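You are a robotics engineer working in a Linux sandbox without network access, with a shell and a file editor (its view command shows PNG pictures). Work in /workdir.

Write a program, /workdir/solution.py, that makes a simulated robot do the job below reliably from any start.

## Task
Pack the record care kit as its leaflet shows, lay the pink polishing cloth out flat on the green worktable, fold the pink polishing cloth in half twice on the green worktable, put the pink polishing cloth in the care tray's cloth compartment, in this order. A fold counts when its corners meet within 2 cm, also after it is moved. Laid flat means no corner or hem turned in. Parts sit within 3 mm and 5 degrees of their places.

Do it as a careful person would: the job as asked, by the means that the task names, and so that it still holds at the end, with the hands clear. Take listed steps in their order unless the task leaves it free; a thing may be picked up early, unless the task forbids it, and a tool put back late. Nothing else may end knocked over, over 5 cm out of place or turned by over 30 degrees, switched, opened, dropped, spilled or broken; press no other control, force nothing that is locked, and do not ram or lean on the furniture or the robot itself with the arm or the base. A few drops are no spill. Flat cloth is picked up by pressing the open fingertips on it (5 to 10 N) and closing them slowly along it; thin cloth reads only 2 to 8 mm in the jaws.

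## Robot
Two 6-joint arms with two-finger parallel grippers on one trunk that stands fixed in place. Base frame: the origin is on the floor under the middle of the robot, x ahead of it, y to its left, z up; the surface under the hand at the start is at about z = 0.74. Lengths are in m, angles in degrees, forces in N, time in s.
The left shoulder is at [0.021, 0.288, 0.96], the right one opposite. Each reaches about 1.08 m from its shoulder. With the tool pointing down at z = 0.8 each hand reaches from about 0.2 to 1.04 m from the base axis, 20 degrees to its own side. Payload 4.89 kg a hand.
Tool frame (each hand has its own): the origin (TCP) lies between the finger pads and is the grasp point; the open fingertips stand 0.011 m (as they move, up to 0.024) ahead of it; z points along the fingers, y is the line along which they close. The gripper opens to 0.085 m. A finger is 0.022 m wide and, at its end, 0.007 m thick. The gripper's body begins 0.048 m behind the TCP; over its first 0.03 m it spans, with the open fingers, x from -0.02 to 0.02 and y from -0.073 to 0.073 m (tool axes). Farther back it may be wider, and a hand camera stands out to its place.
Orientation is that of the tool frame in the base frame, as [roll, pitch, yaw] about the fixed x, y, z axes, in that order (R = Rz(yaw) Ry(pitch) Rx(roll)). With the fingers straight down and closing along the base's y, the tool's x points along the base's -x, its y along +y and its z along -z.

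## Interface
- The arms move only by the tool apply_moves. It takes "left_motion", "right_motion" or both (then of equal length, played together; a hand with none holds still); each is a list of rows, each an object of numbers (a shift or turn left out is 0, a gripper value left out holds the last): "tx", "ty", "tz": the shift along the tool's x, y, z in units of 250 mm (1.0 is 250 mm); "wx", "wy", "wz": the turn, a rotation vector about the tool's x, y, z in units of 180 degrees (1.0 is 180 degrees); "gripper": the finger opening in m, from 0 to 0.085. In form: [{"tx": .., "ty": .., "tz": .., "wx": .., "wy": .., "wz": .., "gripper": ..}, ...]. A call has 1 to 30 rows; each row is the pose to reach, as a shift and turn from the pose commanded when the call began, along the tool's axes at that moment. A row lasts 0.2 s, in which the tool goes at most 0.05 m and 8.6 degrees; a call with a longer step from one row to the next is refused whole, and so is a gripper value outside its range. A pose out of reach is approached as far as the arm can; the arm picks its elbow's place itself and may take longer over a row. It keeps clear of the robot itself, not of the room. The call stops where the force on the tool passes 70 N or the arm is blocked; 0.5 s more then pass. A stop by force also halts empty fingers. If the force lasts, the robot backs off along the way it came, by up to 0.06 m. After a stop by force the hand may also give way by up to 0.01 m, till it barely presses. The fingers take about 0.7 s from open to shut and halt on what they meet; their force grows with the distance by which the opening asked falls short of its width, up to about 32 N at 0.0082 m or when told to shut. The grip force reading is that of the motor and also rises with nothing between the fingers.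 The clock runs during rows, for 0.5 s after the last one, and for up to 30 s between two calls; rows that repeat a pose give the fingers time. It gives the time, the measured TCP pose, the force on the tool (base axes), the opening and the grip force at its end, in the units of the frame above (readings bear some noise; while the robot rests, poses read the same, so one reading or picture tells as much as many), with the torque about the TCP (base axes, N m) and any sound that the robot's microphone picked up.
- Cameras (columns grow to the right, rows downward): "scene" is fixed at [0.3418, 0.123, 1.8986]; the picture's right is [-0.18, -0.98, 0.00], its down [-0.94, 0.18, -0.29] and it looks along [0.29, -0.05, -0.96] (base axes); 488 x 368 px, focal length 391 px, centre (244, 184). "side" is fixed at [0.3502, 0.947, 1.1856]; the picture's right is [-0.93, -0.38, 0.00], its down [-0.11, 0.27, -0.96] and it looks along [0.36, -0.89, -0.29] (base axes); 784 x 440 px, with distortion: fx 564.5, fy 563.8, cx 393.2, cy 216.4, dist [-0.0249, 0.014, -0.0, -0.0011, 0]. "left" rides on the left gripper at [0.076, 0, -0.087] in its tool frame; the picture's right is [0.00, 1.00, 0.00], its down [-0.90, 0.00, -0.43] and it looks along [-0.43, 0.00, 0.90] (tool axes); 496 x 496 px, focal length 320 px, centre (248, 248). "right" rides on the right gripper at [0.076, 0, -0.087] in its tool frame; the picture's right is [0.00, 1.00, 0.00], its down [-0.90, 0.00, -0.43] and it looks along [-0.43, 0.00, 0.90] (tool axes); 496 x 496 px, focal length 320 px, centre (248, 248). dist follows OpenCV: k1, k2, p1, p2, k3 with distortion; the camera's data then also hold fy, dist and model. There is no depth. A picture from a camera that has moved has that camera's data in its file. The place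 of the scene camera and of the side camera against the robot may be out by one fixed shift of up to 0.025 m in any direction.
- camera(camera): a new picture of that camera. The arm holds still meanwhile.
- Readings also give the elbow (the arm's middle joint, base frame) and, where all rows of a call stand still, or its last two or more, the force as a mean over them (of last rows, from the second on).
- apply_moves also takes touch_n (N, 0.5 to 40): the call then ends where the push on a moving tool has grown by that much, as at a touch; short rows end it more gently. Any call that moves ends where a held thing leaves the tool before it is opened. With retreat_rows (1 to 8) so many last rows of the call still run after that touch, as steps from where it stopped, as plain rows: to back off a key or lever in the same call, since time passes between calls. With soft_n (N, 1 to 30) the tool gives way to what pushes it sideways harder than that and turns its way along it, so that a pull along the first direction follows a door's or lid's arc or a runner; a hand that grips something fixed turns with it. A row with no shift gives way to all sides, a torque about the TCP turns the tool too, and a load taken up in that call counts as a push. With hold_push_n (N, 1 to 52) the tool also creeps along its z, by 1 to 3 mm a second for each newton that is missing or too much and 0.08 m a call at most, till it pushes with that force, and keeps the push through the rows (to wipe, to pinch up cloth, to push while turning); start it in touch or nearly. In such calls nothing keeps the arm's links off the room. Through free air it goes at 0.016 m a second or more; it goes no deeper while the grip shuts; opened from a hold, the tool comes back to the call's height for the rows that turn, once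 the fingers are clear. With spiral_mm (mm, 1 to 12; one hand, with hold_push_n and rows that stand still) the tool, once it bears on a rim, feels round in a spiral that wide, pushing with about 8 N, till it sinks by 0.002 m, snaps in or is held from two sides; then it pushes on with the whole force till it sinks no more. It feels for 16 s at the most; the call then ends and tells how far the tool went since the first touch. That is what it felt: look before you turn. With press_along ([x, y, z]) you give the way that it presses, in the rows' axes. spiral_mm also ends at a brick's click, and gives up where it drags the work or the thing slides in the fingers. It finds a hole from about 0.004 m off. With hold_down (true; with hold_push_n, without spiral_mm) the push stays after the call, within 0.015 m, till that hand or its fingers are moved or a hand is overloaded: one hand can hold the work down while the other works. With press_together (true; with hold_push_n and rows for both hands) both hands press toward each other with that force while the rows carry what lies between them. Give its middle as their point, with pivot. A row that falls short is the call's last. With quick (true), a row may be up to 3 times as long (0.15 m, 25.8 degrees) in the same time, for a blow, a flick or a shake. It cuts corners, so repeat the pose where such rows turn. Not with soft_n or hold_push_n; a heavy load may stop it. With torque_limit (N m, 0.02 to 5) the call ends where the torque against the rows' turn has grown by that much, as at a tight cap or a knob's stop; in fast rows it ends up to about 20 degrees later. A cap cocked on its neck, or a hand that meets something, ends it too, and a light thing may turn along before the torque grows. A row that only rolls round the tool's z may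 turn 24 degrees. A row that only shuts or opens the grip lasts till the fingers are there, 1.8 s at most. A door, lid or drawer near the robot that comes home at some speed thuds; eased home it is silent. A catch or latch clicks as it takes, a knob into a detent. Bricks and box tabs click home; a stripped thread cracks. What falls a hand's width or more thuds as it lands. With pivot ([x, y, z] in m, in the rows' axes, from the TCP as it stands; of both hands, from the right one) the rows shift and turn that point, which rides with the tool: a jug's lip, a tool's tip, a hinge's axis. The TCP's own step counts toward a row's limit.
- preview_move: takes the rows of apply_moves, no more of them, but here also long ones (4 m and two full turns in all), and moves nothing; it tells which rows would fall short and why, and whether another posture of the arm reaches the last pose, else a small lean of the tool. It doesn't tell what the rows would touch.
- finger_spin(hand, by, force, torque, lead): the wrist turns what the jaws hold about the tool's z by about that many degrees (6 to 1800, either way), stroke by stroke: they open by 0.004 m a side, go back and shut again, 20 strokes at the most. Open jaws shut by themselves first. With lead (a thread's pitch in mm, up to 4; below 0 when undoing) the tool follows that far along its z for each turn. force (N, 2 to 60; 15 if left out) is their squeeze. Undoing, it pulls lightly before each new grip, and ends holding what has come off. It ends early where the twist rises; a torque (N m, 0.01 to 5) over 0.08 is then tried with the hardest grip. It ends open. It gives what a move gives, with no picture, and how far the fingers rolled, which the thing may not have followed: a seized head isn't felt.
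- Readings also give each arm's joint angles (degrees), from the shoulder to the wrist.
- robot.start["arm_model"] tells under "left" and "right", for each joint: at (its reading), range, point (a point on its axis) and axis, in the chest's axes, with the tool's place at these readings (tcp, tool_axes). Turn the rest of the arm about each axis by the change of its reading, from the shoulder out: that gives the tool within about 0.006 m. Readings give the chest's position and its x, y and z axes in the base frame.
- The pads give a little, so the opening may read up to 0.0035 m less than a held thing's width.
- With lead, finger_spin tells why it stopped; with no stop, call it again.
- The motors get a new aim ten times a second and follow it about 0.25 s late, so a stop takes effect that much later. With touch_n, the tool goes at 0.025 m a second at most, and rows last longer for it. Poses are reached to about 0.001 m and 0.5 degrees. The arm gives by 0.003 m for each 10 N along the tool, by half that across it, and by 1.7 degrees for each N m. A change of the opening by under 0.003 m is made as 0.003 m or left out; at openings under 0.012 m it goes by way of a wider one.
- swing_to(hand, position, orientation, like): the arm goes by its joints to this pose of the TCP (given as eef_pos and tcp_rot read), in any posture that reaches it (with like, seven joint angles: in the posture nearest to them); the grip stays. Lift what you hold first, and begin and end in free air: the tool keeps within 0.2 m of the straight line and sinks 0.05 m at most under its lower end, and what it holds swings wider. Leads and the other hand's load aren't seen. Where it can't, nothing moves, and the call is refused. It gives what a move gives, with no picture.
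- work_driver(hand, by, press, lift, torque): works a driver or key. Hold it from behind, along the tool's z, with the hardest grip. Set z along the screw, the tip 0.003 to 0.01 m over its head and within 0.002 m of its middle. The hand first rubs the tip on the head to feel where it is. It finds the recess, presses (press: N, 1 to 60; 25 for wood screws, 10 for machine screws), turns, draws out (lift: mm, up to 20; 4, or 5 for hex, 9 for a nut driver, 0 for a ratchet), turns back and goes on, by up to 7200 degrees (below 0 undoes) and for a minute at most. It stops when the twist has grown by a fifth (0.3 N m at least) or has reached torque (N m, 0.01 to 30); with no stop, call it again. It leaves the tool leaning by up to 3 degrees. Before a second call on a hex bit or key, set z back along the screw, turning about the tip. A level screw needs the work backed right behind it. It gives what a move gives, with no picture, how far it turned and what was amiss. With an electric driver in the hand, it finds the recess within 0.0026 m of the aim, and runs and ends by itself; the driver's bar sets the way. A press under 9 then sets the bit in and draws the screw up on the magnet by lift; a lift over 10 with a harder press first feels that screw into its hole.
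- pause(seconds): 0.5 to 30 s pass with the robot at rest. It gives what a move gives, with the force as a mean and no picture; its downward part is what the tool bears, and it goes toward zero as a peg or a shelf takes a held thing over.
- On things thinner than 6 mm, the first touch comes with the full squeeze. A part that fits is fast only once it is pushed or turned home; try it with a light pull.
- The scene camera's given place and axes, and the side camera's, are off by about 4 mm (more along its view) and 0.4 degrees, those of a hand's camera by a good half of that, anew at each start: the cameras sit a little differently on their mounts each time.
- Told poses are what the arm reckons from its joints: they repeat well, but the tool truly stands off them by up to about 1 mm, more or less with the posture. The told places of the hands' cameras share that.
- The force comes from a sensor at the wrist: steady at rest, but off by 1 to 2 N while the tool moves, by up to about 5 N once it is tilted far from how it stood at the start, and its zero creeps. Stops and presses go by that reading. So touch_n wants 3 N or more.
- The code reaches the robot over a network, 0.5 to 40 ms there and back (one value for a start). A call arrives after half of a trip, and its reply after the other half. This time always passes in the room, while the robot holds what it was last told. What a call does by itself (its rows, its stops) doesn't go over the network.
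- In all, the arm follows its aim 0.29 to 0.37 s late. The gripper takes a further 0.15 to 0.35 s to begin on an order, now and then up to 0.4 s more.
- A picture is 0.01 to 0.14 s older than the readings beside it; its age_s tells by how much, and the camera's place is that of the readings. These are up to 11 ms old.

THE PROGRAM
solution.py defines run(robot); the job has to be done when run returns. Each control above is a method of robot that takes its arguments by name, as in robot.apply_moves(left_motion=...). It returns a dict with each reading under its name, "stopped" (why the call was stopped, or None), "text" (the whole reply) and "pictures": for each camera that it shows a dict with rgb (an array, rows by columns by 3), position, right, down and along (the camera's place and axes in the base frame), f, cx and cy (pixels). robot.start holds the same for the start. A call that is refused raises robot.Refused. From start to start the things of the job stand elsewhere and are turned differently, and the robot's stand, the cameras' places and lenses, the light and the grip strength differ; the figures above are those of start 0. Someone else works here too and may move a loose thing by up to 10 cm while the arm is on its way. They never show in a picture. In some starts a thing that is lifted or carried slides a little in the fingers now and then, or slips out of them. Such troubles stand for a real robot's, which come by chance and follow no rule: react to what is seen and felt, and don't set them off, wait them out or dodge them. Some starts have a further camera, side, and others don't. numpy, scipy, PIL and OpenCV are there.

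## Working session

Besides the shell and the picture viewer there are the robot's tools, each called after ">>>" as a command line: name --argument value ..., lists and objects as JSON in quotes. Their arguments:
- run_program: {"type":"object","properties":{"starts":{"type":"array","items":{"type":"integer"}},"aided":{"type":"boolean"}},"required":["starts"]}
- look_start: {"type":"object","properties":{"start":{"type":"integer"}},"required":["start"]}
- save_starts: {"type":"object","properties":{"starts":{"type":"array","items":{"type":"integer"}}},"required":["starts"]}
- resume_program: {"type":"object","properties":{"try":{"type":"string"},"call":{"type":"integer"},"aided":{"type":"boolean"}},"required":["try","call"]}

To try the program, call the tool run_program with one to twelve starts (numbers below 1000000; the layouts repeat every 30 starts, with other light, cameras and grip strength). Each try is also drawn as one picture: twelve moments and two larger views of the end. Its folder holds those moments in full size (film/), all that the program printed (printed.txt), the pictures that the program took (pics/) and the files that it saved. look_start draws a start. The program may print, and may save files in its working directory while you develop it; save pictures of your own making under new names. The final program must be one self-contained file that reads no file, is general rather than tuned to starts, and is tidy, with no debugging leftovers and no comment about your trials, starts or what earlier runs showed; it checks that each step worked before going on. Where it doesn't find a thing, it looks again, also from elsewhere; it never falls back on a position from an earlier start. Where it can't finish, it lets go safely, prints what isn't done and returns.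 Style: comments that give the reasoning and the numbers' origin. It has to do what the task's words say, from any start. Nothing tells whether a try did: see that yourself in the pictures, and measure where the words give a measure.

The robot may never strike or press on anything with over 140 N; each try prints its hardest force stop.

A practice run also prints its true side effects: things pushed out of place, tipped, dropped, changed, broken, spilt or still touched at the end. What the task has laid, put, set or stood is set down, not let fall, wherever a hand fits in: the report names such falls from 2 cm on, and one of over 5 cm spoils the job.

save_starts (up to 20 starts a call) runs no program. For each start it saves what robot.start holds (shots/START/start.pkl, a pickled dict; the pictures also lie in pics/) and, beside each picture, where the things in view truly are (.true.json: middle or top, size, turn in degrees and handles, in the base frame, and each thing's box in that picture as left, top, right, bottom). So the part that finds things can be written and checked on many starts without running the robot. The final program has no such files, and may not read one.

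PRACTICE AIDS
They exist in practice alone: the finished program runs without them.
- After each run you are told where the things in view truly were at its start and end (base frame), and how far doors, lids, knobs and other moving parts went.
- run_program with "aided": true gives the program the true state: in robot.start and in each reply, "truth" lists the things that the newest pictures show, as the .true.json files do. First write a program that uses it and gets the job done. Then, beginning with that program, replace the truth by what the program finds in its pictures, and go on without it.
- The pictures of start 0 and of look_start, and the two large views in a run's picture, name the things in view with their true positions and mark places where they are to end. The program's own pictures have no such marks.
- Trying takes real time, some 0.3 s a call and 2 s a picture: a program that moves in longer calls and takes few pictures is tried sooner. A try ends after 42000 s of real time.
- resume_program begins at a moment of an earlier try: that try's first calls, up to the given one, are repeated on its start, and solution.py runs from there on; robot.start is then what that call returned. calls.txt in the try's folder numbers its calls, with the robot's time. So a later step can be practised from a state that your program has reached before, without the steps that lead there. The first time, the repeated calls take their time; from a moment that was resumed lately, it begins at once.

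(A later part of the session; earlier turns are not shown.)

```bash
cd /workdir && ls runs | tr '\n' ' '; echo; for f in e1 e2 h1 h2 h3 cf ch; do echo "#### $f"; cat dev/$f.py; done
```

```text
003_start8 004_start0 005_start0 006_start0 006_start11 006_start18 007_start11 007_start18 008_start18 009_start18 010_start18 011_start18 013_start0 013_start12 013_start13 013_start27 013_start8 014_start0 014_start12 014_start13 014_start8 016_start1 016_start12 016_start13 016_start16 016_start21 016_start23 016_start28 016_start8 017_start23 018_start18 019_start18 020_start18 021_start18 022_start18 023_start18 024_start18 025_start18 026_start18 027_start18 028_start18 029_start18 030_start18 031_start18 032_start18 033_start18 034_start0 034_start10 034_start12 034_start14 034_start16 034_start19 034_start2 034_start23 034_start28 034_start3 034_start6 034_start7 035_start0 035_start12 035_start13 035_start16 035_start2 035_start21 035_start23 035_start26 035_start28 035_start6 035_start7 035_start8 036_start0 036_start1 036_start12 036_start13 036_start16 036_start2 036_start23 036_start26 036_start28 036_start5 036_start6 036_start7 037_start0 037_start10 037_start13 037_start16 037_start2 037_start21 037_start23 037_start3 037_start4 037_start7 037_start8 037_start9 038_start8 039_start8 040_start1 040_start11 040_start12 040_start14 040_start16 040_start17 040_start20 040_start23 040_start26 040_start5 040_start6 040_start9 041_start11 042_start14 043_start11 044_start11 045_start14 046_start1 046_start12 046_start15 046_start18 046_start21 046_start24 046_start27 046_start28 046_start3 046_start5 046_start7 046_start9 047_start11 048_start11 049_start30 049_start32 049_start34 049_start36 049_start38 049_start40 049_start42 049_start43 049_start46 049_start47 049_start50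 049_start53 050_start38 051_start38 052_start38 053_start60 053_start61 053_start62 053_start63 053_start65 053_start67 053_start68 053_start73 053_start76 053_start81 053_start84 053_start87 054_start103 054_start106 054_start111 054_start114 054_start133 054_start163 054_start193 054_start223 054_start253 054_start91 054_start92 054_start97 mock 
#### e1
cheat()
def watch(self, tag, way, side=False):
    SPY[0].camera('side' if side else 'scene'); C = np.array(TRUTH['pink polishing cloth']['own_corners'])
    tips = [self.tip(h) for h in HANDS]; mid = np.mean(tips, 0); a, b = [dist(C, t).argmin() for t in tips]; rest = [k for k in range(4) if k not in (a, b)]
    rest.sort(key=lambda k: -C[k, 1])
    log('  WATCH', tag.ljust(7), *['%d: lead %3.0f drop %3.0f;' % (k, 1000 * (C[k] - mid)[:2] @ way, 1000 * (mid - C[k])[2]) for k in [a, b] + rest], 'bottom %.0f' % (1000 * dist(C[rest[0]], C[rest[-1]])), 'gaps %.1f %.1f' % tuple(1000 * self.arms.gap(h) for h in HANDS))
def hanging(self, way, apart, yaws, z, lean=0.0, back=0.0):
    middle = self.spot - way * (CLOTH_SIDE / 2 + 0.03 + back)
    return {hand: self.reaching(hand, level(middle + SIDES[hand] * apart / 2, z), yaws[hand], -lean * way) for hand in HANDS}
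Flattener.hanging = hanging
Flattener.pinches_for = lambda self, hand, corner, yaw: self.pinches(hand, yaw, [(corner.tip - d * corner.out, o) for d, o in (((0.012, 0.058) if variant(2, 1) else ASTRIDE), (0.018, 0.070))],
    ground=max(map(self.ground_at, [corner.tip - 0.016 * corner.out + side * left_of(corner.out) for side in (-0.035, 0.035)])))
def pause(self, s): self.arms.reply = SPY[0].pause(seconds=s)
def shake(self, vector, beats):
    base = dict(self.arms.aim)
    self.arms.play({h: [shifted(base[h], k * np.array(vector)) for k in beats] for h in HANDS}, quick=True)
def spread(self, pinches, yaws, way):
    apart = lambda: dist(*map(self.tip, HANDS))
    lean = 40.0 * variant(2, 2) * (way[0] > 0); log('  VAR shallow', variant(2, 1), 'lean', lean)
    if not self.take(**pinches):
        self.tried += [self.tip(hand)[:2] for hand in HANDS if not self.holds(hand)]
    elif (self.arms.move(**{hand: shifted(self.arms.aim[hand], 0.12 * UP) for hand in HANDS})
          and self.arms.move(**self.hanging(way, apart() - 0.01, yaws, HANG_Z, lean))):
        self.arms.move(step=0.005, options={"touch_n": 3}, **self.hanging(way, 1.45 * CLOTH_SIDE, yaws, HANG_Z, lean))
        self.arms.move(**self.hanging(way, apart() - 0.005, yaws, HANG_Z, lean))
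        watch(self, 't0', way); pause(self, 0.5); watch(self, 't.5', way); pause(self, 2.0); watch(self, 't2.5', way, True)
        shake(self, level(0.04 * way), [1, 1, -1, -1, 1, 1, -1, -1, 0, 0]); watch(self, 'swung', way); pause(self, 1.5); watch(self, 'swung+', way, True)
        if self.holds(*HANDS) and self.arms.move(**self.hanging(way, apart(), yaws, TABLE_Z + CLOTH_SIDE + 0.02, lean)):
            starts = {h: self.tip(h)[:2] for h in HANDS}; length = CLOTH_SIDE + 0.02
            marks = [(0.035, 0.255), (0.07, 0.235), (0.105, 0.21), (0.14, 0.175), (0.175, 0.135), (0.21, 0.09), (0.24, 0.045), (0.26, 0.015), (0.27, 0.006), (0.285, 0.004)]
            tracks = {h: [self.reaching(h, level(starts[h] + way * run, TABLE_Z + z), yaws[h], -lean * way * min(1, (z - 0.004) / 0.2)) for run, z in marks] for h in HANDS}
            self.arms.move(step=0.03, **{h: t[:4] for h, t in tracks.items()}); watch(self, 'landing', way, True)
            if self.arms.move(step=0.03, **{h: t[4:] for h, t in tracks.items()}) and self.holds(*HANDS):
                self.place, self.tried = self.spot, [self.tip(hand)[:2] for hand in HANDS]
                watch(self, 'down', way, True); SPY[0].camera('left'); SPY[0].camera('right')
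    self.let_go(*HANDS)
Flattener.spread = spread; trace(Flattener, 'spread', enter=True)
FLATTEN_ROUNDS = 5
def lies_flat(cloth): return False
def body(r, f):
    try: f.lay_flat()
    except GiveUp: f.see()
run = guarded(body)
#### e2
cheat()
ASTRIDE = (0.013, 0.060)
Flattener.pinches_for = lambda self, hand, corner, yaw: self.pinches(hand, yaw, [(corner.tip - d * corner.out, o) for d, o in (ASTRIDE, (0.018, 0.070))],
    ground=max(map(self.ground_at, [corner.tip - 0.016 * corner.out + side * left_of(corner.out) for side in (-0.035, 0.035)])))
def finger(self, hand, point, way, lean=0.0, z=0.003):
    yaw = min(bearing(way) + np.array([90, -90]), key=lambda y: abs(wrap(y - self.arms.slack_yaw(hand, point))))
    return self.reaching(hand, level(point, TABLE_Z + z), yaw, lean * way)
def above(frames, h): return {k: shifted(f, h * UP) for k, f in frames.items()}
def stroke(self, hold, start, end, force):
    way = unit(end - start); wiper = 'left' if way[1] > 0 else 'right'; holder = OTHER[wiper]
    frames = {holder: finger(self, holder, hold, -way, 8.0), wiper: finger(self, wiper, start, way)}
    if min(self.tip(h)[2] for h in HANDS) > TABLE_Z + 0.09:
        self.arms.travel(**{h: shifted(frames[h], level(0.08 * SIDES[h], 0.14)) for h in HANDS})
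    ok = self.arms.travel(grip={h: 0.0 for h in HANDS}, **above(frames, 0.05)) and self.arms.move(**above(frames, 0.004))
    if not ok: log('  SHORT'); self.arms.move(**above(self.arms.aim, 0.05)); return
    self.arms.play({holder: [self.arms.aim[holder]] * 3}, hold_push_n=12.0, hold_down=True)
    n = int(dist(start, end) / 0.012) + 1
    self.arms.play({wiper: [self.arms.aim[wiper]] * 3 + [shifted(self.arms.aim[wiper], level(end - start) * k / n) for k in range(1, n + 1)]}, hold_push_n=force)
    self.arms.move(**above(self.arms.aim, 0.05))
def roll_out(self, point, way, length):
    hand = 'left' if point[1] > self.place[1] else 'right'
    frame = finger(self, hand, point, way, z=0.005); self.rise(); self.aside(OTHER[hand])
    self.arms.travel(grip={hand: 0.0}, **{hand: shifted(frame, 0.10 * UP)}); self.arms.move(**{hand: shifted(frame, 0.004 * UP)})
    n = int(length / 0.010) + 1
    self.arms.play({hand: [self.arms.aim[hand]] * 3 + [shifted(self.arms.aim[hand], level(way) * length * k / n) for k in range(1, n + 1)]}, hold_push_n=6.0)
    self.arms.move(**{hand: shifted(self.arms.aim[hand], 0.05 * UP)})
Flattener.stroke, Flattener.roll_out = stroke, roll_out; trace(Flattener, 'stroke', 'roll_out', enter=True)
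SPREADS = [0]; _sp = Flattener.spread
def sp(self, *a): SPREADS[0] += 1; return _sp(self, *a)
Flattener.spread = sp
FLATTEN_ROUNDS = 5
def lies_flat(cloth): return SPREADS[0] > 0 and cloth.area > 0.76 * CLOTH_SIDE ** 2
def iron(f, cloth):
    quad = cloth.quad(); middle = quad.mean(0); force = (3.0, 5.0)[variant(2, 1)]; log('  VAR force', force)
    for k in (0, 2, 1, 3):
        u = unit(quad[k] - middle)
        f.stroke(middle - 0.065 * u, middle + 0.065 * u, middle + 0.20 * u, force); SPY[0].camera('scene'); truth('stroke')
    return f.see()
def body(r, f):
    cloth = iron(f, f.lay_flat())
    for k in range(3):
        depth = [dist(cloth.points, c[:2]).min() for c in LAST]; log('  DEPTH', np.round(depth, 3))
        if max(depth) < 0.006: break
        for c, d in zip(LAST.copy(), depth):
            if d >= 0.006:
                near = cloth.points[dist(cloth.points, c[:2]) < d + 0.003]; e = near[dist(near, cloth.points.mean(0)).argmax()]; way = unit(c[:2] - e)
                if way @ unit(cloth.middle - e) < 0.3: way = unit(cloth.middle - e)
                f.roll_out(e + 0.009 * way, way, 2 * d + 0.015)
        cloth = f.see()
    if k: iron(f, cloth)
run = guarded(body)
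#### h1
def raw(A, hand, rows):
    A.reply = A.robot.apply_moves(**{hand + '_motion': [dict(tz=z / 0.25, **({} if g is None else dict(gripper=g))) for z, g in rows]})
    return '%.0f/%.1f/%.1f' % (A.force(hand)[2], 1000 * A.gap(hand), 1000 * (A.pose(hand)[2, 3] + -fingertip(A.gap(hand)) - TABLE_Z))
def trial(self, cloth, s, inset, force, opening):
    out = cloth.axis(LEFT); heading = bearing(out); A = self.arms; hem = cloth.edge(out) + s * left_of(out)
    left = self.pinches("left", heading - 180, [(hem - inset * out, opening)])[0]
    A.aim['left'][2, 3] < 0.85 and A.move(left=shifted(A.aim['left'], 0.03 * UP)); A.travel(left=shifted(left.frame, 0.05 * UP), grip={'left': opening}); self.set_down(left=left)
    C0 = LAST.copy(); d = 0.001 + 0.0003 * force; notes = [raw(A, 'left', [(d / 2, None), (d, None), (d, None)])]; z = d; g0 = opening
    for gs in ((0.038, 0.030), (0.022, 0.014), (0.0,)):
        rows = [(fingertip(g0) - fingertip(g), g) for g in gs]; notes.append(raw(A, 'left', rows)); z += rows[-1][0]; g0 = gs[-1]
    notes.append(raw(A, 'left', [(-z, None), (-z, None)]))
    self.lift(['left'], 0.010); C = shot('up', ('left',))
    log('  PINCH', s, inset, force, opening, *notes, 'moved', ((C - C0)[:, :2] @ left_of(out) * 1000).round())
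    self.lift(['left'], -0.006); A.set_grip(left=0.03); self.lift(['left'], 0.03); shot('after', ('left',))
def body(r, f):
    cloth = f.see((0.33, 0.4)); f.rise(); f.aside('right'); f.arms.travel(left=tool(level(cloth.middle + [0, 0.06], 0.9), -75))
    for args in TRIALS: trial(f, cloth, *args)
run = resumed(body)
#### h2
def raw(A, hand, rows, R):
    def row(z, g):
        v = R.T @ [0, 0, -z]
        return dict(tx=v[0] / 0.25, ty=v[1] / 0.25, tz=v[2] / 0.25, **({} if g is None else dict(gripper=g)))
    A.reply = A.robot.apply_moves(**{hand + '_motion': [row(*r) for r in rows]})
    return '%.0f/%.1f/%.1f' % (A.force(hand)[2], 1000 * A.gap(hand), 1000 * (A.pose(hand)[2, 3] - fingertip(A.gap(hand)) * -R[2, 2] - 0.011 * abs(R[2, 0]) - TABLE_Z))
def trial(self, cloth, s, overlap, lean, force, opening=0.046):
    out = cloth.axis(LEFT); heading = bearing(out); A = self.arms; mid = cloth.edge(out) + s * left_of(out)
    off = cloth.points - mid; near = off[(abs(abs(off @ left_of(out)) - 0.026) < 0.004) & (off @ out > -0.04)]; hem = mid + out * (near @ out).mean()
    left = pinch_at(hem - (overlap - 0.011 * np.cos(np.radians(lean))) * out, heading - 180, opening, lean * out, TABLE_Z); R = left.frame[:3, :3]
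    A.move(left=[shifted(left.frame, 0.014 * UP), shifted(left.frame, 0.004 * UP), shifted(left.frame, 0.003 * UP)], grip={'left': opening}, settle=1)
    C0 = shot('before', ('scene',)); d = 0.0025 + 0.0003 * force; e = fingertip(opening) - fingertip(0.030)
    notes = [raw(A, 'left', [(d / 2, None), (d, None), (d, None), (d + e / 2, 0.038), (d + e, 0.030)], R)]
    C = shot('up', ('left',))
    raw(A, 'left', [(-e / 2, 0.038), (-e, opening), (-e, opening), (-e - d - 0.012, None)], R); A.aim['left'] = shifted(A.aim['left'], 0.012 * UP)
    log('  PINCH', s, overlap, lean, force, *notes, 'moved', ((C - C0)[:, :2] @ left_of(out) * 1000).round())
def body(r, f):
    for s in PLACES:
        cloth = f.see((0.33, 0.4)); f.rise(); f.aside('right'); f.arms.travel(left=tool(level(cloth.middle + [0, 0.06], 0.82), -75), grip={'left': 0.046})
        for args in TRIALS: trial(f, cloth, s, *args)
        f.arms.travel(left=shifted(f.arms.aim['left'], 0.05 * UP))
run = resumed(body)
#### h3
RUN = '049_start38'
def hang(f, z=0.285, x=0.413, **kw):
    return {h: with_tip(level([x, 0.2] + SIDES[h] * 0.233 / 2, TABLE_Z + z), SIDES[h][1] * -135) for h in HANDS}
def lay(f, marks, **kw):
    tr = {h: [hang(f, z, 0.413 + run)[h] for z, run in marks] for h in HANDS}
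    return f.arms.move(**kw, **tr)
def body(r, f):
    L = 0.245
    old = [(0.006 + 0.239 * h, 0.279 * (1 - h * h)) for h in np.linspace(0.9, 0, 10)]
    lay(f, old[:5], step=0.035); shot('old')
    lay(f, [(0.30, 0.15), (0.30, 0.0), (0.285, 0.0)], settle=4); shot('up')
    lay(f, [(0.225, 0.085), (0.175, 0.165), (0.125, 0.215)], step=0.14, options={'quick': True}); shot('quick')
    lay(f, [(0.30, 0.15), (0.30, 0.0), (0.285, 0.0)], settle=4); shot('up')
    lay(f, [(0.245, 0)] + old[:5], step=0.035); shot('new')
run = resumed(body)
#### cf
from cs import *
import pickle
from scipy import ndimage
unit,left_of,dist,angle_between=G['unit'],G['left_of'],G['dist'],G['angle_between']
def feats(V,o):
    back, ahead = (unit(np.roll(o.points, shift, 0) - o.points) for shift in (18, -18))
    bend = np.degrees(np.arctan2((left_of(-back) * ahead).sum(1), (-back * ahead).sum(1)))
    seen = ndimage.minimum_filter1d(o.real, 41, mode="wrap")
    tang=unit(np.roll(o.points,-4,0)-np.roll(o.points,4,0)); inw=left_of(tang)
    offs=np.arange(-30,21)/1000
    P=o.points[:,None]+inw[:,None]*offs[:,None]
    prof=np.log(V.sample(V.smooth,V.project(np.insert(P,2,.741,axis=2)))+10)
    lum=prof.mean(2); sat=prof[...,0]-prof[...,1]
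    A=lambda x,a,b:x[:,(offs>=a/1000)&(offs<=b/1000)].mean(1)
    halo=A(lum,-22,-14)-A(lum,-6,-3)
    rim=A(lum,3,5)-A(lum,10,16); rims=A(sat,3,5)-A(sat,10,16)
    out=[]
    for i in np.flatnonzero((bend == ndimage.maximum_filter1d(bend, 31, mode="wrap")) & (bend > 35) & seen):
        (p, a, wa), (q, b, wb) = o.flank(i, -1), o.flank(i, 1)
        angle, ov = angle_between(a, b), -unit(a + b)
        near = o.points.take(i + np.arange(-10, 11), 0, mode="wrap"); tip = near[(near @ ov).argmax()]; blunt=.02
        if 30 < angle < 150:
            cr = p + a * ((q - p) @ left_of(b)) / (a @ left_of(b)); blunt = dist(cr, tip); tip = cr if blunt < 0.005 else tip
        fl=[(i+w*np.arange(8,32))%len(o.points) for w in (-1,1)]
        f=dict(angle=angle,blunt=blunt,wmax=max(wa,wb),wmin=min(wa,wb))
        for nm,x in (('halo',halo),('rim',rim),('rims',rims)):
            v=[np.median(x[k]) for k in fl]; f[nm+'max']=max(v); f[nm+'min']=min(v); f[nm+'abs']=max(map(abs,v))
        L=[]
        for w,(pp,dd) in ((-1,(p,a)),(1,(q,b))):
            pts=o.points.take(i+w*np.arange(6,120),0,mode='wrap'); bad=abs((pts-pp)@left_of(dd))>0.003
            L.append(bad.argmax()+6 if bad.any() else 120)
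        f['lmin']=min(L); f['lmax']=max(L)
        for R in (25,45):
            W=np.array([tip+a*s+b*t for s in np.arange(4,R,2)/1000 for t in np.arange(4,R,2)/1000 if s+t<R/1000+.004])
            c=np.log(V.sample(V.smooth,V.project(np.insert(W,2,.741,axis=1)))+10)
            f['sd%d'%R]=c.mean(1).std(); f['ss%d'%R]=(c[:,0]-c[:,1]).std()
            if R==25:
                pk=G['pink_in'](V); allc=np.log(V.smooth[pk]+10); f['satrel']=(c[:,0]-c[:,1]).mean()-np.percentile(allc[:,0]-allc[:,1],75); f['lumrel']=c.mean()-np.median(allc.mean(1))
        f['old']=1/(1+((angle - 90) / 18) ** 2 + (blunt / 0.005) ** 2 + ((wa + wb) / 0.0015) ** 2)
        out.append((tip,ov,f))
    return out
if __name__=='__main__':
    D=[]
    for run in sys.argv[1:]:
        last=None
        for k,e in enumerate(sees(run)):
            if last is not None and abs(e['C']-last).max()<.01: continue
            last=e['C']; V=view(e); o=G['Outline'].find(V)
            if o is None or (e['C'][:,2]<-.002).any(): continue
            for tip,ov,f in feats(V,o):
                d=dist(e['C'][:,:2],tip); W=tip+np.array([[(-ov*s+left_of(ov)*t)] for s in [0] for t in [0]])[0]
                P=G['Plan'](tip-.04,tip+.04,.001); im=P.straighten(V,V.rgb,.742)[0][::-1,::-1].clip(0,255).astype('u1')
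                D.append(dict(run=run,k=k,d=d.min(),z=e['C'][d.argmin(),2],f=f,im=im))
    pickle.dump(D,open('/tmp/corners.pkl','wb')); print(len(D),sum(x['d']<.012 for x in D))
#### ch
from cf import *
import itertools; from scipy import optimize,stats
if len(sys.argv)>1:
    S=[]
    for run in sys.argv[1:]:
        last=None
        for k,e in enumerate(sees(run)):
            if last is not None and abs(e['C']-last).max()<.01: continue
            last=e['C']; V=view(e); o=G['Outline'].find(V)
            if o is None or (e['C'][:,2]<-.002).any(): continue
            cs=[]
            for tip,ov,f in feats(V,o):
                d=dist(e['C'][:,:2],tip); cs.append(dict(tip=tip,out=ov,f=f,id=d.argmin(),d=d.min(),i=dist(o.points,tip).argmin()))
            S.append(dict(run=run,k=k,cs=cs,n=len(o.points),area=o.area))
    pickle.dump(S,open('/tmp/pairs.pkl','wb'))
S=pickle.load(open('/tmp/pairs.pkl','rb'))
def fit(X,y):
    m,s=X.mean(0),X.std(0); X=np.column_stack([(X-m)/s,np.ones(len(X))])
    f=lambda w:np.logaddexp(0,-(2*y-1)*(X@w)).sum()+.5*(w[:-1]**2).sum(); r=optimize.minimize(f,np.zeros(X.shape[1])); return r.fun,r.x[:-1]/s,r.x[-1]-r.x[:-1]/s@m
allc=[c for s in S for c in s['cs']]; y=np.array([c['d']<.012 for c in allc])
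for name,fx in (('ang',lambda f:[max(f['angle'],60)]),('ang+rim',lambda f:[max(f['angle'],60),np.log(f['rimsabs']+.01)]),('ang+rim+halo',lambda f:[max(f['angle'],60),np.log(f['rimsabs']+.01),f['halomax']]),
   ('+ss',lambda f:[max(f['angle'],60),np.log(f['rimsabs']+.01),f['halomax'],np.log(f['ss25']+.003)]),
   ('ang+ss+halo',lambda f:[max(f['angle'],60),f['halomax'],np.log(f['ss25']+.003)]),
   ('obt+acu+rim+halo',lambda f:[max(f['angle'],90),np.clip(f['angle'],60,90),np.log(f['rimsabs']+.01),f['halomax']])):
    X=np.array([fx(c['f']) for c in allc]); l,w,b=fit(X,y)
    for c,x in zip(allc,X): c['p']=1/(1+np.exp(-(x@w+b)))
    P=[]
    for si,s in enumerate(S):
        for a,c in itertools.combinations(s['cs'],2):
            ap=dist(a['tip'],c['tip']); path=abs(a['i']-c['i']); path=min(path,s['n']-path)/1000
            if ap<.10: continue
            u=unit(a['tip']-c['tip']); al=[angle_between(a['out'],u),angle_between(c['out'],-u)]
            P.append((si,a['d']<.015 and c['d']<.015 and (a['id']-c['id'])%2==1,np.log(a['p']*c['p']),min(ap,.255),ap>.268,abs(path-.255)<.015,abs(al[0]-45)+abs(al[1]-45),path>.27))
    P=np.array(P,float); print(name,round(l,1),w.round(3),round(b,2))
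    has=[si for si in range(len(S)) if P[P[:,0]==si,1].any()]
    for cols in ([2,4],[2,3,4],[2,3,4,5],[2,3,4,6],[2,3,4,5,6,7]):
        l,w,b=fit(P[:,cols],P[:,1]); sc=P[:,cols]@w
        print('    ',cols,round(l,1),w.round(3),'top1',np.mean([P[P[:,0]==si][sc[P[:,0]==si].argmax(),1] for si in has]).round(2),len(has),len(S))
```

```bash
cd /workdir && for r in 027 028 029 030 031 032 033; do echo "#### $r"; cut -c1-170 runs/${r}_start18/printed.txt | tail -22; done; for r in 038_start8 039_start8 041_start11 043_start11 044_start11 045_start14; do echo "#### $r"; cut -c1-170 runs/$r/printed.txt | tail -16; done; ls runs/033_start18
```

```text
#### 027
#### 028
#### 029
#### 030
#### 031
Traceback (most recent call last):
  File "solution.py", line 1768, in run
    r = Spy(robot); a = Arms(r); r.last = robot.pause(seconds=0.5); o = look(r, 'right'); o = fold2v(r, a, o)
                                                                                              ~~~~~~^^^^^^^^^
  File "solution.py", line 1766, in fold2v
    return look(r, 'right', 'fold2')
  File "solution.py", line 1686, in look
    o = Outline.find(View(p, np.eye(4), r.last[hand + '_finger_gap'])); q = o.quad()
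                                                                            ^^^^^^
AttributeError: 'NoneType' object has no attribute 'quad'
#### 032
#### 033
#### 038_start8
#### 039_start8
#### 041_start11
#### 043_start11
#### 044_start11
#### 045_start14
calls.txt
film
film.png
log.txt
pics
printed.txt
solution.py
v001.pkl
v002.pkl
v003.pkl
v004.pkl
v005.pkl
v006.pkl
v007.pkl
v008.pkl
v009.pkl
v010.pkl
v011.pkl
v012.pkl
v013.pkl
v014.pkl
v015.pkl
v016.pkl
v017.pkl
v018.pkl
v019.pkl
v020.pkl
v021.pkl
v022.pkl
v023.pkl
v024.pkl
v025.pkl
```

```bash
cd /workdir && for f in x8 x9 x10 x11 x12; do echo "#### $f"; cat dev/$f.py; done
```

```text
#### x8
def scoop3(a, h, edge, out, depth=0.025, outside=0.008, roll=4, force=12, still=True, step=0.008, flip=False):
    g = depth + outside; inner = edge - out * depth; yaw = bearing(out) + (90 if flip else -90)
    def at(dz):
        return tips(inner + out * g / 2, TABLE_Z + dz + (g / 2 + 0.004) * np.sin(np.radians(roll)), yaw, g, roll * out)
    a.move(grip={h: g}, **{h: [at(0.06), at(0.03)]}); a.play({h: [at(dz) for dz in (0.015, 0.005, -0.001, -0.001)]})
    a.play({h: [a.aim[h]] * 3}, hold_push_n=force)
    gs = [g] + ([float(v) for v in np.arange(g - step, 0.0119, -step)] if step else []); P = a.aim[h]
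    k = 1.0 if still else 0.0
    tr = [shifted(P, [*-k * out * (g - v) / 2, 0]) for v in gs] + [shifted(P, [*-k * out * (g - 0.006) / 2, 0])]
    a.play({h: tr}, {h: gs + [0.0]}, hold_push_n=force)
    if a.gap(h) > 0.005: log('again'); a.play({h: [a.aim[h]] * 2}, {h: [None, 0.0]}, hold_push_n=force)
    return a.gap(h) > 0.0007
def check(r, a, h, name):
    z = a.pose(h)[2, 3]; P = a.aim[h]; g = a.gap(h)
    a.move(**{h: shifted(P, [0, 0, 0.04])}); C = cloth(r, h, name); log('TRIAL', name, 'gap', g, a.gap(h), 'z', z, 'corner z', C[:, 2]); cloth(r, 'side', name)
    a.move(step=0.02, **{h: shifted(P, [0, 0, 0.004])}); a.set_grip(**{h: 0.04}); a.move(**{h: shifted(P, [0, 0, 0.05])})
    return cloth(r, h, 'after')
def run(robot):
    r = Spy(robot); a = Arms(r); r.last = robot.pause(seconds=0.5); C = cloth(r)
    a.travel(right=tool([0.5, -0.1, 1.0]))
    for n, kw in enumerate([dict(), dict(still=False), dict(roll=0, force=25), dict(roll=8), dict(roll=2, force=20, depth=0.035, still=False, step=0), dict(roll=4, force=8, depth=0.016, still=False)]):
        i, j, k = (0, 1, 3) if n % 2 == 0 else (2, 3, 1)
        along = unit((C[i] - C[k])[:2]); out = left_of(along); out = out * np.sign(out[1])
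        tip = along * min(C[i, :2] @ along, C[j, :2] @ along) + out * max(C[i, :2] @ out, C[j, :2] @ out)
        scoop3(a, 'left', tip - 0.018 * along, out, **kw); C = check(r, a, 'left', str(n))
#### x9
def scoop4(r, a, h, edge, out, depth=0.03, outside=0.006, roll=4, force=12):
    g = depth + outside; inner = edge - out * depth; yaw = bearing(out) - 90
    def at(dz):
        return tips(inner + out * g / 2, TABLE_Z + dz + (g / 2 + 0.004) * np.sin(np.radians(roll)), yaw, g, roll * out)
    a.move(grip={h: g}, **{h: [at(0.06), at(0.03)]}); a.play({h: [at(dz) for dz in (0.015, 0.005, -0.001, -0.001)]})
    a.play({h: [a.aim[h]] * 4}, hold_push_n=force); cloth(r, h, 'down')
    for v in (0.024, 0.012, 0.0):
        a.play({h: [a.aim[h]] * 2}, {h: [None, v]}, hold_push_n=force); cloth(r, h, str(v))
    P = a.aim[h]
    a.move(**{h: shifted(P, [0, 0, 0.04])}); cloth(r, h, 'up')
    a.move(step=0.02, **{h: shifted(P, [0, 0, 0.004])}); a.set_grip(**{h: 0.04}); a.move(**{h: shifted(P, [0, 0, 0.03])})
    return cloth(r, h, 'after')
def run(robot):
    r = Spy(robot); a = Arms(r); r.last = robot.pause(seconds=0.5); C = cloth(r)
    a.travel(right=tool([0.5, -0.1, 1.0]))
    for s, kw in [(0.25, dict(roll=10)), (0.55, dict(roll=2, force=25)), (0.4, dict(roll=0, force=40))]:
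        along = unit((C[1] - C[2])[:2]); out = left_of(along)
        e = C[1, :2] + s * (C[2] - C[1])[:2]
        C = scoop4(r, a, 'left', e, out, **kw)
#### x10
def edge_point(o, c, u):
    d = o.points - c; m = (abs(d @ left_of(u)) < 0.011) & (d @ u > 0)
    return c + u * (d[m] @ u).max()
def about_tip(P, R, shift=(0, 0, 0)):
    t = apply(P, [0, 0, 0.024]); return pose(t + shift, R) @ pose(-t) @ P
def scoop5(r, a, h, edge, out, depth=0.03, outside=0.006, roll=10, force=10, yaw=None, z=TABLE_Z):
    g = depth + outside; inner = edge - out * depth
    if yaw is None: yaw = wrap(bearing(out) + 90, 180)
    at = lambda dz: tips(inner + out * g / 2, z + dz + (g / 2 + 0.004) * np.sin(np.radians(roll)), yaw, g, roll * out)
    ok = a.move(grip={h: g}, **{h: [shifted(at(0.08), [*out * 0.04, 0]), at(0.03)]}); ok = ok and a.play({h: [at(dz) for dz in (0.015, 0.005, -0.001, -0.001)]})
    gs = [None] * 3 + [float(v) for v in np.arange(g - 0.012, 0.0119, -0.012)] + [0.0]
    a.play({h: [a.aim[h]] * len(gs)}, {h: gs}, hold_push_n=force); log('SCOOP', ok, a.gap(h)); cloth(r, h, 'scooped')
    return ok
def fold2m(r, a, o):
    q = o.quad(); k = np.argmax(dist(q, np.roll(q, -1, 0))); along = unit(q[(k + 1) % 4] - q[k] + q[(k + 2) % 4] - q[(k + 3) % 4]); along *= np.sign(along[0]); out = left_of(along); c = q.mean(0)
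    el, er = edge_point(o, c, out), edge_point(o, c, -out); log(el, er)
    a.travel(left=tool([*(el + 0.15 * out), 0.9], 15), right=tool([*(er - 0.05 * out), 0.9], 15))
    scoop5(r, a, 'right', er, -out)
    a.move(right=about_tip(a.aim['right'], spin([*along, 0], 20), [0, 0, 0.004])); log('gap', a.gap('right'))
    scoop5(r, a, 'left', el, out)
    P = dict(a.aim); m = {h: apply(P[h], [0, 0, 0.024]) for h in HANDS}; log('sep', dist(*m.values()))
    G = {'left': lambda s: about_tip(P['left'], spin([*along, 0], -12 * min(1, 3 * s)), [*out * 0.006 * s, 0.135 * s]), 'right': lambda s: about_tip(P['right'], spin([*along, 0], -8 * s), [*-out * 0.006 * s, 0.131 * s])}
    log(a.move(step=0.04, **{h: [G[h](s) for s in (0.1, 0.33, 1)] for h in HANDS}), a.gap('left'), a.gap('right')); cloth(r, 'side', 'hanging'); cloth(r, 'left'); cloth(r, 'right')
    ok = drape(a, HANDS, along, 0.115, lean=25, low=0.010); log(ok); cloth(r, 'side', 'laid')
    a.set_grip(left=0.025, right=0.025)
    a.move(**{h: backed_off(a.aim[h], 0.04) for h in HANDS})
    topview(r, a, c + 0.09 * along, 'fold2', 'right'); cloth(r)
    return look(r, 'right', 'fold2')
def run(robot):
    r = Spy(robot); a = Arms(r); r.last = robot.pause(seconds=0.5); o = look(r, 'right'); o = fold2m(r, a, o)
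#### x11
def rect(o):
    q = o.quad(); k = np.argmax(dist(q, np.roll(q, -1, 0))); along = unit(q[(k + 1) % 4] - q[k] + q[(k + 2) % 4] - q[(k + 3) % 4]); return q.mean(0), along * np.sign(along[0]), q
def over(a, h, end, height, turn, n=12, part=(0, 1), P=[]):
    if part[0] == 0: P[:] = [a.aim[h]]
    t0 = apply(P[0], [0, 0, 0.024]); u = unit((end - t0)[:2]); tr = []
    for s in np.arange(int(n * part[0]) + 1, int(n * part[1]) + 1) / n:
        tr.append(about_tip(P[0], spin([-u[1], u[0], 0], turn * s), (end - t0) * (1 - np.cos(np.pi * s)) / 2 + UP * height * np.sin(np.pi * s)))
    return a.move(**{h: tr})
def fold2v(r, a, o, short=0.010, height=0.08, turn=45):
    c, along, q = rect(o); e, t = edge_point(o, c, along), edge_point(o, c, -along); log(e, t)
    a.travel(right=tool([0.5, -0.15, 1.0])); a.travel(left=tool([*(e + 0.03 * along), 0.9], bearing(along) + 90))
    scoop5(r, a, 'left', e, along, yaw=bearing(along) + 90)
    end = np.array([*(t + short * along), TABLE_Z + 0.010])
    over(a, 'left', end, height, turn, part=(0, .5)); cloth(r, 'side', 'mid'); cloth(r, 'left'); log('gap', a.gap('left'))
    over(a, 'left', end, height, turn, part=(.5, 1)); cloth(r, 'side', 'end'); cloth(r, 'left')
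    a.set_grip(left=0.025); a.move(left=backed_off(a.aim['left'], 0.04))
    topview(r, a, c - 0.06 * along, 'fold2', 'right'); cloth(r)
    return look(r, 'right', 'fold2')
def run(robot):
    r = Spy(robot); a = Arms(r); r.last = robot.pause(seconds=0.5); o = look(r, 'right'); o = fold2v(r, a, o)
#### x12
def scoop6(r, a, h, edge, out, g=0.06, outside=0.004, roll=10, roll2=None, force=10, yaw=None, z=TABLE_Z):
    yaw = wrap(bearing(out) + 90, 180) if yaw is None else yaw
    c = edge + out * (outside - g / 2)
    at = lambda dz: tips(c, z + dz + (g / 2 + 0.007) * np.sin(np.radians(roll)), yaw, g, roll * out)
    ok = a.move(grip={h: g}, **{h: [at(0.06), at(0.03)]}); ok = ok and a.play({h: [at(dz) for dz in (0.015, 0.005, -0.001, -0.001)]})
    gs = [None] * 2 + [float(v) for v in np.linspace(g, 0.012, 1 + int(np.ceil((g - 0.012) / 0.016)))[1:]] + [0.0]
    if roll2 is None: a.play({h: [a.aim[h]] * len(gs)}, {h: gs}, hold_push_n=force)
    else:
        a.play({h: [a.aim[h]] * (len(gs) - 1)}, {h: gs[:-1]}, hold_push_n=force)
        P = about_tip(a.aim[h], spin([-out[1], out[0], 0], roll2 - roll), UP * 0.013 * np.radians(roll2 - roll))
        a.play({h: [P] * 2}, {h: [None, 0.0]}, hold_push_n=force)
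    return a.gap(h)
def run(robot):
    r = Spy(robot); a = Arms(r); r.last = robot.pause(seconds=0.5); o = look(r, 'right'); h = 'left'
    a.travel(right=tool([0.5, -0.15, 1.0]))
    for n, kw in enumerate([dict(), dict(), dict(roll=6), dict(roll=6), dict(g=0.046, roll=6, roll2=14), dict(g=0.046, roll=6, roll2=14)]):
        c, along, q = rect(o); out = along * (1 if n % 2 == 0 else -1); e = edge_point(o, c, out)
        a.travel(left=tool([*(e + 0.03 * out), 0.88], bearing(along) + 90))
        g0 = scoop6(r, a, h, e, out, yaw=bearing(along) + 90, **kw); C0 = cloth(r, h, 'scooped'); P = a.aim[h]
        a.move(left=[shifted(P, [*-0.005 * out, 0.02]), shifted(P, [*-0.04 * out, 0.07])]); C = cloth(r, h, 'up'); log('TRIAL', n, kw, g0, a.gap(h), C[:, 2])
        a.move(step=0.03, left=[shifted(P, [*0.005 * out, 0.02]), shifted(P, [*0.018 * out, 0.004])]); a.set_grip(left=0.03); a.move(left=at_height(a.aim[h], 0.82))
        a.travel(grip={h: WIDE_OPEN}, left=overlook(c, 0.33)); cloth(r, h, 'after'); o = look(r, h)
```

```bash
cd /workdir && for r in 028 029 030 031 032 033; do echo "#### $r"; grep -v "^$" runs/${r}_start18/log.txt | cut -c1-150 | tail -12; done; for r in 038_start8 039_start8 043_start11 044_start11 045_start14; do echo "#### $r"; cut -c1-170 runs/$r/log.txt | tail -14; done
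```

```text
#### 028
CLOTH 0.012 [[585, 341, 741], [573, 340, 741], [382, 247, 743], [398, 258, 741]] 0.46 0.761 {}
 [43] apply 2 {'hold_push_n': 40} real 16/517 t 102.2  ('l', [0.5087, 0.2842, 0.7664], [179.8, 1.0, -158.1], [-13.8, 7.1, 61.1], 0.0049)
 [44] pic v017 left 0.0
CLOTH 0.0 [[584, 340, 741], [571, 338, 741], [382, 248, 743], [398, 258, 741]] 0.47 0.761 {}
 [45] apply 1  real 11/528 t 103.6 stopped in row 1 (left hand): the held thing left the tool; the commanded pose is now the measured one ('l', [0.506
 [46] pic v018 left up
CLOTH up [[583, 339, 741], [571, 337, 741], [382, 246, 744], [397, 256, 741]] 0.47 0.764 {}
 [47] apply 1  real 4/534 t 104.5  ('l', [0.5089, 0.2843, 0.7705], [179.9, 0.8, -158.1], [0.0, 0.3, 0.7], 0.0)
 [48] apply 1  real 9/543 t 106.0  ('l', [0.5088, 0.2843, 0.7705], [179.9, 0.8, -158.1], [-0.1, 0.2, 0.7], 0.04)
 [49] apply 1  real 4/547 t 106.9  ('l', [0.5082, 0.284, 0.7965], [179.6, 1.2, -158.1], [-0.1, 0.8, -0.1], 0.04)
 [50] pic v019 left after
CLOTH after [[582, 339, 741], [572, 337, 741], [382, 246, 744], [397, 257, 741]] 0.47 0.765 {}
#### 029
 [17] pic v007 side laid
CLOTH laid [[604, 282, 741], [589, 268, 741], [531, 255, 742], [555, 274, 741]] 0.32 0.771 {}
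 [18] apply 1  real 32/401 t 86.5  ('l', [0.6682, 0.3029, 0.7747], [-155.5, -24.7, -165.0], [0.2, 0.1, -0.7], 0.0248) ('r', [0.6908, 0.1843, 0.7722], 
 [19] apply 1  real 6/407 t 87.5  ('l', [0.6774, 0.3278, 0.802], [-157.7, -25.0, -164.0], [0.5, -0.3, -0.5], 0.0248) ('r', [0.6944, 0.1786, 0.7798], [
 [20] apply 2  real 4/410 t 88.6  ('l', [0.677, 0.3275, 0.86], [-157.7, -24.9, -164.0], [0.4, 0.0, -0.8], 0.0248) ('r', [0.6923, 0.1776, 0.8195], [157
 [21] apply 6 {'quick': True} real 3/413 t 89.9  ('l', [0.6363, 0.4906, 0.9329], [-169.3, -8.0, -172.0], [0.6, -0.3, -0.2], 0.0248) ('r', [0.676, 0.19
 [22] pic v008 right fold2
CLOTH fold2 [[604, 283, 741], [589, 269, 741], [531, 255, 742], [554, 275, 741]] 0.32 0.767 {}
 [23] pic v009 side 
CLOTH  [[604, 283, 741], [589, 269, 741], [531, 255, 742], [554, 275, 741]] 0.32 0.767 {}
 [24] pic v010 right fold2
LOOK fold2 [[721, 182], [693, 308], [529, 255], [563, 148]] sides [129. 173. 113. 161.] area 0.0216 True
#### 030
 [11] pic v006 right 
CLOTH  [[633, 292, 741], [623, 293, 741], [384, 214, 745], [400, 224, 741]] 0.51 0.756 {}
 [12] apply 1  real 10/56 t 65.7  ('r', [0.5082, 0.1184, 0.7695], [144.3, 0.2, 169.5], [-0.2, -0.6, 0.8], 0.0248) stops so far: 1
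 [13] apply 1  real 3/59 t 66.5  ('r', [0.5036, 0.095, 0.8024], [144.2, 0.2, 169.5], [-0.5, 0.0, 0.9], 0.0248) stops so far: 1
 [14] apply 2  real 3/62 t 67.6  ('l', [0.5156, 0.4437, 0.9534], [176.0, -7.3, 121.3], [-0.6, 0.4, 0.4], 0.0248) ('r', [0.5042, 0.0953, 0.8599], [144.
 [15] apply 5 {'quick': True} real 5/67 t 69.3  ('l', [0.511, 0.5169, 0.9805], [179.9, 0.1, -179.4], [0.0, -0.3, 0.3], 0.0248) ('r', [0.5584, 0.136, 0
 [16] pic v007 right fold2
CLOTH fold2 [[633, 292, 741], [623, 293, 741], [384, 214, 745], [400, 224, 741]] 0.51 0.756 {}
 [17] pic v008 side 
CLOTH  [[633, 292, 741], [623, 293, 741], [384, 214, 745], [400, 224, 741]] 0.51 0.756 {}
 [18] pic v009 right fold2
LOOK fold2 [[664, 171], [623, 292], [379, 214], [415, 107]] sides [127. 256. 113. 257.] area 0.0322 False
#### 031
CLOTH end [[488, 100, 769], [556, 281, 742], [385, 220, 744], [427, 163, 754]] 0.38 0.78 {}
 [14] pic v006 left 
CLOTH  [[488, 100, 769], [556, 281, 742], [385, 220, 744], [427, 163, 754]] 0.38 0.78 {}
 [15] apply 1  real 18/290 t 83.8  ('l', [0.5087, 0.1191, 0.7699], [-145.3, -0.4, -10.9], [-1.1, 1.4, 2.5], 0.0252)
 [16] apply 1  real 10/300 t 84.7  ('l', [0.5056, 0.1033, 0.7921], [-145.3, -0.4, -11.0], [-1.2, 1.5, 0.4], 0.0248)
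 [17] apply 2  real 8/308 t 85.5  ('l', [0.5057, 0.1033, 0.7938], [-145.4, -0.4, -10.9], [-1.2, 1.1, -0.1], 0.0248) ('r', [0.4983, -0.1496, 0.9999], [
 [18] apply 12 {'quick': True} real 9/317 t 86.4  ('l', [0.5063, 0.142, 0.8106], [-149.7, -9.3, 3.7], [-0.5, 0.8, 0.4], 0.0248) ('r', [0.4993, -0.1451
 [19] pic v007 right fold2
CLOTH fold2 [[468, 115, 798], [551, 278, 745], [384, 220, 743], [430, 164, 755]] 0.38 0.805 {}
 [20] pic v008 side 
CLOTH  [[469, 114, 798], [551, 278, 745], [384, 220, 743], [430, 164, 755]] 0.38 0.805 {}
 [21] pic v009 right fold2
#### 032
 [13] pic v006 left 
CLOTH  [[383, 215, 751], [497, 275, 749], [385, 215, 743], [399, 229, 741]] 0.29 0.786 {}
 [14] apply 1  real 12/166 t 74.1  ('l', [0.3944, 0.1581, 0.7685], [-145.1, 0.2, -73.7], [0.2, 0.0, 3.3], 0.0248)
 [15] apply 1  real 8/174 t 74.9  ('l', [0.3724, 0.1527, 0.8], [-145.1, 0.2, -73.7], [0.4, 0.1, 0.1], 0.0248)
 [16] apply 2  real 4/178 t 76.0  ('l', [0.3722, 0.1521, 0.8597], [-145.0, 0.1, -73.8], [-0.1, -0.1, -0.4], 0.0248) ('r', [0.4979, -0.1496, 0.9997], [
 [17] apply 8 {'quick': True} real 6/184 t 78.3  ('l', [0.4669, 0.558, 0.9792], [-179.9, 0.1, 179.7], [-0.1, -0.1, 0.2], 0.0248) ('r', [0.5122, 0.1781
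 [18] pic v007 right fold2
CLOTH fold2 [[383, 215, 751], [501, 275, 745], [384, 215, 743], [399, 229, 741]] 0.31 0.781 {}
 [19] pic v008 side 
CLOTH  [[383, 215, 751], [501, 275, 745], [384, 215, 743], [399, 229, 741]] 0.31 0.781 {}
 [20] pic v009 right fold2
LOOK fold2 [[541, 132], [529, 284], [377, 216], [419, 104]] sides [152. 167. 119. 125.] area 0.0206 True
#### 033
 [75] apply 3  real 14/909 t 179.8  ('l', [0.4896, 0.1844, 0.8328], [-165.9, 0.0, -60.9], [-0.6, 0.1, -0.1], 0.0029)
 [76] pic v023 left up
CLOTH up [[624, 325, 742], [616, 331, 741], [467, 213, 827], [486, 225, 847]] 0.4 0.847 {}
TRIAL 5 {'g': 0.046, 'roll': 6, 'roll2': 14} 0.0036 0.0029 [0.742 0.741 0.827 0.847]
 [77] apply 4  real 15/925 t 181.3  ('l', [0.4392, 0.1558, 0.7687], [-165.8, 0.1, -60.9], [0.3, 0.3, 1.4], 0.0029)
 [78] apply 1  real 12/937 t 182.6  ('l', [0.4387, 0.1556, 0.7698], [-165.8, 0.1, -60.9], [0.2, 0.2, 2.7], 0.0301)
 [79] apply 2  real 7/944 t 183.7  ('l', [0.4385, 0.1558, 0.8189], [-165.8, 0.0, -60.9], [-0.5, -0.1, 0.0], 0.0301)
 [80] apply 8 {'quick': True} real 6/950 t 185.9  ('l', [0.5991, 0.2199, 0.9686], [-179.8, -12.3, 180.0], [-0.6, 0.7, -0.1], 0.0848)
 [81] pic v024 left after
CLOTH after [[603, 321, 742], [595, 327, 741], [394, 177, 742], [399, 202, 741]] 0.49 0.762 {}
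 [82] pic v025 left 
LOOK  [[670, 228], [598, 331], [403, 217], [439, 111]] sides [125. 227. 112. 259.] area 0.0305 True
#### 038_start8
 [77] pic v021 side stow:
CLOTH after 634,44,8 631,31,7 654,-27,16 634,-20,41 open 0.26 top 64 d 13 63 33 72 x 74 61
< stow  -> False
 [78] apply 2  real 5/1067 t 462.4  ('l', [0.6465, -0.0074, 0.8898], [-169.6, 10.0, 136.0], [0.1, 1.4, 0.1], 0.0216)
 [79] apply 11 {'quick': True} real 8/1076 t 465.4  ('l', [0.4206, 0.6194, 1.0215], [179.8, -0.1, 179.9], [-0.3, 0.3, 0.1], 0.0216)
 [80] apply 4 {'quick': True} real 3/1079 t 466.9  ('r', [0.6242, -0.0777, 0.9392], [-179.9, -11.9, 180.0], [-0.3, 0.1, 0.0], 0.0848)
 [81] pic v022 right 
 [82] apply 4 {'quick': True} real 5/1085 t 468.5  ('r', [0.7311, -0.0285, 1.0397], [-180.0, -11.9, -179.9], [-0.3, 0.0, 0.4], 0.0848)
 [83] pic v023 right 
CLOTH see 634,44,8 631,31,7 654,-27,16 633,-20,41 open 0.26 top 64 d 13 63 33 72 x 74 61
  OUT sides [103. 165.  76. 139.] span 116 190 area 0.237 True 740,30:0.72- 631,31:0.42*1 633,-122:0.35- 675,67:0.28- 629,-16:0.21*3
DONE
 [84] pic v024 scene 
CLOTH end 634,44,8 631,31,7 654,-27,16 633,-20,41 open 0.26 top 64 d 13 63 33 72 x 74 61
#### 039_start8
CLOTH letgo 641,-14,44 636,-22,30 639,-17,33 632,-24,30 open 0.22 top 55 d 17 7 10 19 x 12 4
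 [58] apply 1  real 16/849 t 426.0  ('r', [0.6318, -0.025, 0.7873], [179.7, 0.0, -134.8], [-0.2, 0.1, 0.3], 0.022)
 [59] apply 2  real 12/861 t 427.1  ('r', [0.6318, -0.0257, 0.8381], [179.7, 0.1, -134.8], [-0.4, 0.1, 0.0], 0.022)
 [60] pic v020 side stow:
CLOTH after 645,-17,37 651,-26,25 646,-21,21 641,-22,18 open 0.26 top 40 d 16 8 6 20 x 17 13
< stow  -> True
 [61] apply 2  real 6/868 t 428.2  ('r', [0.6315, -0.0259, 0.8903], [179.7, 0.1, -134.8], [-0.5, 0.1, -0.3], 0.022)
 [62] apply 4 {'quick': True} real 6/874 t 430.4  ('r', [0.6242, -0.0776, 0.9393], [-179.9, -12.0, 180.0], [0.2, 0.1, 0.3], 0.0851)
 [63] pic v021 right 
CLOTH see 645,-17,37 651,-26,25 646,-21,21 641,-22,18 open 0.26 top 40 d 16 8 6 20 x 17 13
  OUT sides [131. 129. 136. 133.] span 144 137 area 0.271 True 634,-143:0.63- 652,-9:0.27*0 499,-126:0.12- 521,2:0.01-
DONE
 [64] pic v022 scene 
CLOTH end 645,-17,37 651,-26,25 646,-21,21 641,-22,18 open 0.26 top 40 d 16 8 6 20 x 17 13
#### 043_start11
< drape (left,right),[-0.964 -0.268],0.115,0.045 -> True
 [36] pic v014 scene 
CLOTH letgo 576,220,1 602,215,6 604,217,1 598,220,1 open 0.26 top 23 d 27 6 7 22 x 28 8
 [37] apply 1  real 26/555 t 269.5  ('l', [0.4851, 0.1819, 0.7681], [148.7, 15.7, 101.0], [0.9, -0.5, 2.3], 0.0221) ('r', [0.5138, 0.0794, 0.7672], [-150.1, 0.0, -74.6], 
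 [38] apply 3  real 13/568 t 270.8  ('l', [0.4582, 0.1885, 0.807], [149.3, 15.4, 101.2], [1.2, -0.3, -1.6], 0.0221) ('r', [0.49, 0.073, 0.8102], [-150.1, 0.0, -74.6], [0.
 [39] apply 2  real 3/571 t 271.8  ('l', [0.4594, 0.1886, 0.8891], [149.4, 15.4, 101.2], [0.8, -0.5, -1.3], 0.0216) ('r', [0.49, 0.0729, 0.8894], [-150.1, 0.0, -74.5], [0
 [40] apply 8 {'quick': True} real 6/577 t 274.1  ('l', [0.4198, 0.6192, 1.0212], [-179.9, -0.1, 179.8], [-0.5, -0.6, 0.6], 0.0216)
 [41] apply 8 {'quick': True} real 6/583 t 276.4  ('r', [0.618, 0.147, 0.9391], [-179.9, -11.9, 179.8], [0.3, -0.5, -0.7], 0.0853)
 [42] pic v015 right 
CLOTH see 570,222,1 597,219,6 599,221,1 592,223,1 open 0.27 top 26 d 28 6 7 22 x 29 8
  OUT sides [127. 126. 128. 131.] span 134 139 area 0.264 True 598,223:0.78*2 641,101:0.75- 480,182:0.63- 516,58:0.61-
DONE
 [43] pic v016 scene 
CLOTH end 570,222,1 597,219,6 599,221,1 592,223,1 open 0.27 top 26 d 28 6 7 22 x 29 8
#### 044_start11
 [74] pic v014 left 
CLOTH up 486,219,6 608,244,1 634,251,1 481,213,2 open 0.41 top 60 d 125 27 158 9 x 152 131
 [75] apply 2  real 12/947 t 350.8  ('l', [0.5633, 0.2018, 0.7711], [-180.0, 16.0, 106.8], [0.0, -0.3, -0.4], 0.004)
 [76] apply 7 {'hold_push_n': 4.0} real 30/977 t 353.6  ('l', [0.5631, 0.2002, 0.7647], [-179.9, 16.0, 106.8], [0.9, -0.4, 4.1], 0.0508)
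 [77] apply 2  real 10/987 t 354.7  ('l', [0.5632, 0.2, 0.7936], [-179.9, 16.0, 106.8], [0.1, 0.4, -2.0], 0.0504)
 [78] apply 2  real 4/991 t 355.8  ('l', [0.5632, 0.2003, 0.8892], [-179.9, 16.0, 106.8], [-0.2, 0.5, -1.1], 0.0504)
 [79] apply 8 {'quick': True} real 8/998 t 358.0  ('l', [0.4196, 0.6198, 1.0196], [-179.9, 0.3, 179.9], [-0.2, -0.4, 0.2], 0.0504)
 [80] apply 8 {'quick': True} real 9/1007 t 360.4  ('r', [0.6317, 0.1579, 0.9683], [-179.8, -12.2, -179.9], [0.1, -0.9, -0.3], 0.0853)
 [81] pic v015 right 
CLOTH see 457,197,7 640,246,3 659,248,1 456,194,2 open 0.47 top 33 d 189 19 210 6 x 208 191
  OUT sides [123. 211. 130. 260.] span 260 150 area 0.466 True 455,198:0.71*0 465,68:0.67- 716,140:0.56- 661,244:0.47*2 638,246:0.18*1
DONE
 [82] pic v016 scene 
CLOTH end 457,197,7 640,246,3 659,248,1 456,194,2 open 0.47 top 33 d 189 19 210 6 x 208 191
#### 045_start14
 [38] apply 3  real 8/371 t 257.1  ('l', [0.4635, 0.2304, 0.8094], [149.9, 0.0, 102.9], [-1.4, -0.2, -1.2], 0.0217) ('r', [0.49, 0.1175, 0.809], [-149.8, 4.3, -76.2], [1.
 [39] apply 2  real 2/374 t 258.1  ('l', [0.4638, 0.2304, 0.8897], [149.9, 0.0, 102.9], [-0.9, -1.0, -0.4], 0.0217) ('r', [0.4898, 0.1173, 0.8893], [-149.9, 4.3, -76.1], 
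 [40] apply 7 {'quick': True} real 5/379 t 260.1  ('l', [0.4198, 0.6201, 1.0206], [-179.9, -0.2, -179.9], [0.2, -0.4, -0.7], 0.0217) stops so far: 1, the hardest at 83 N
 [41] apply 8 {'quick': True} real 5/383 t 262.3  ('r', [0.6176, 0.1971, 0.9391], [179.9, -12.3, 179.8], [-0.3, -0.6, 0.9], 0.0853) stops so far: 1, the hardest at 83 N
 [42] pic v019 right 
CLOTH see 605,276,4 613,268,5 609,266,1 599,269,1 open 0.27 top 21 d 11 6 10 10 x 11 15
  OUT sides [130. 130. 126. 131.] span 135 134 area 0.265 True 608,276:0.70*0 482,242:0.63- 513,120:0.61- 641,149:0.56-
 [43] apply 9 {'quick': True} real 7/391 t 264.8  ('r', [0.4504, -0.2995, 1.0206], [179.9, 0.2, 180.0], [0.3, -0.2, 1.2], 0.0853) stops so far: 1, the hardest at 83 N
 [44] apply 7 {'quick': True} real 5/396 t 266.8  ('l', [0.5431, 0.308, 0.8194], [-162.5, 47.8, 112.8], [-0.7, 1.9, 1.3], 0.0217) stops so far: 1, the hardest at 83 N
 [45] pic v020 left 
CLOTH end 605,276,4 613,268,5 609,266,1 599,269,1 open 0.27 top 21 d 11 6 10 10 x 11 15
DONE
 [46] pic v021 scene 
CLOTH end 605,276,4 613,268,5 609,266,1 599,269,1 open 0.27 top 21 d 11 6 10 10 x 11 15
```

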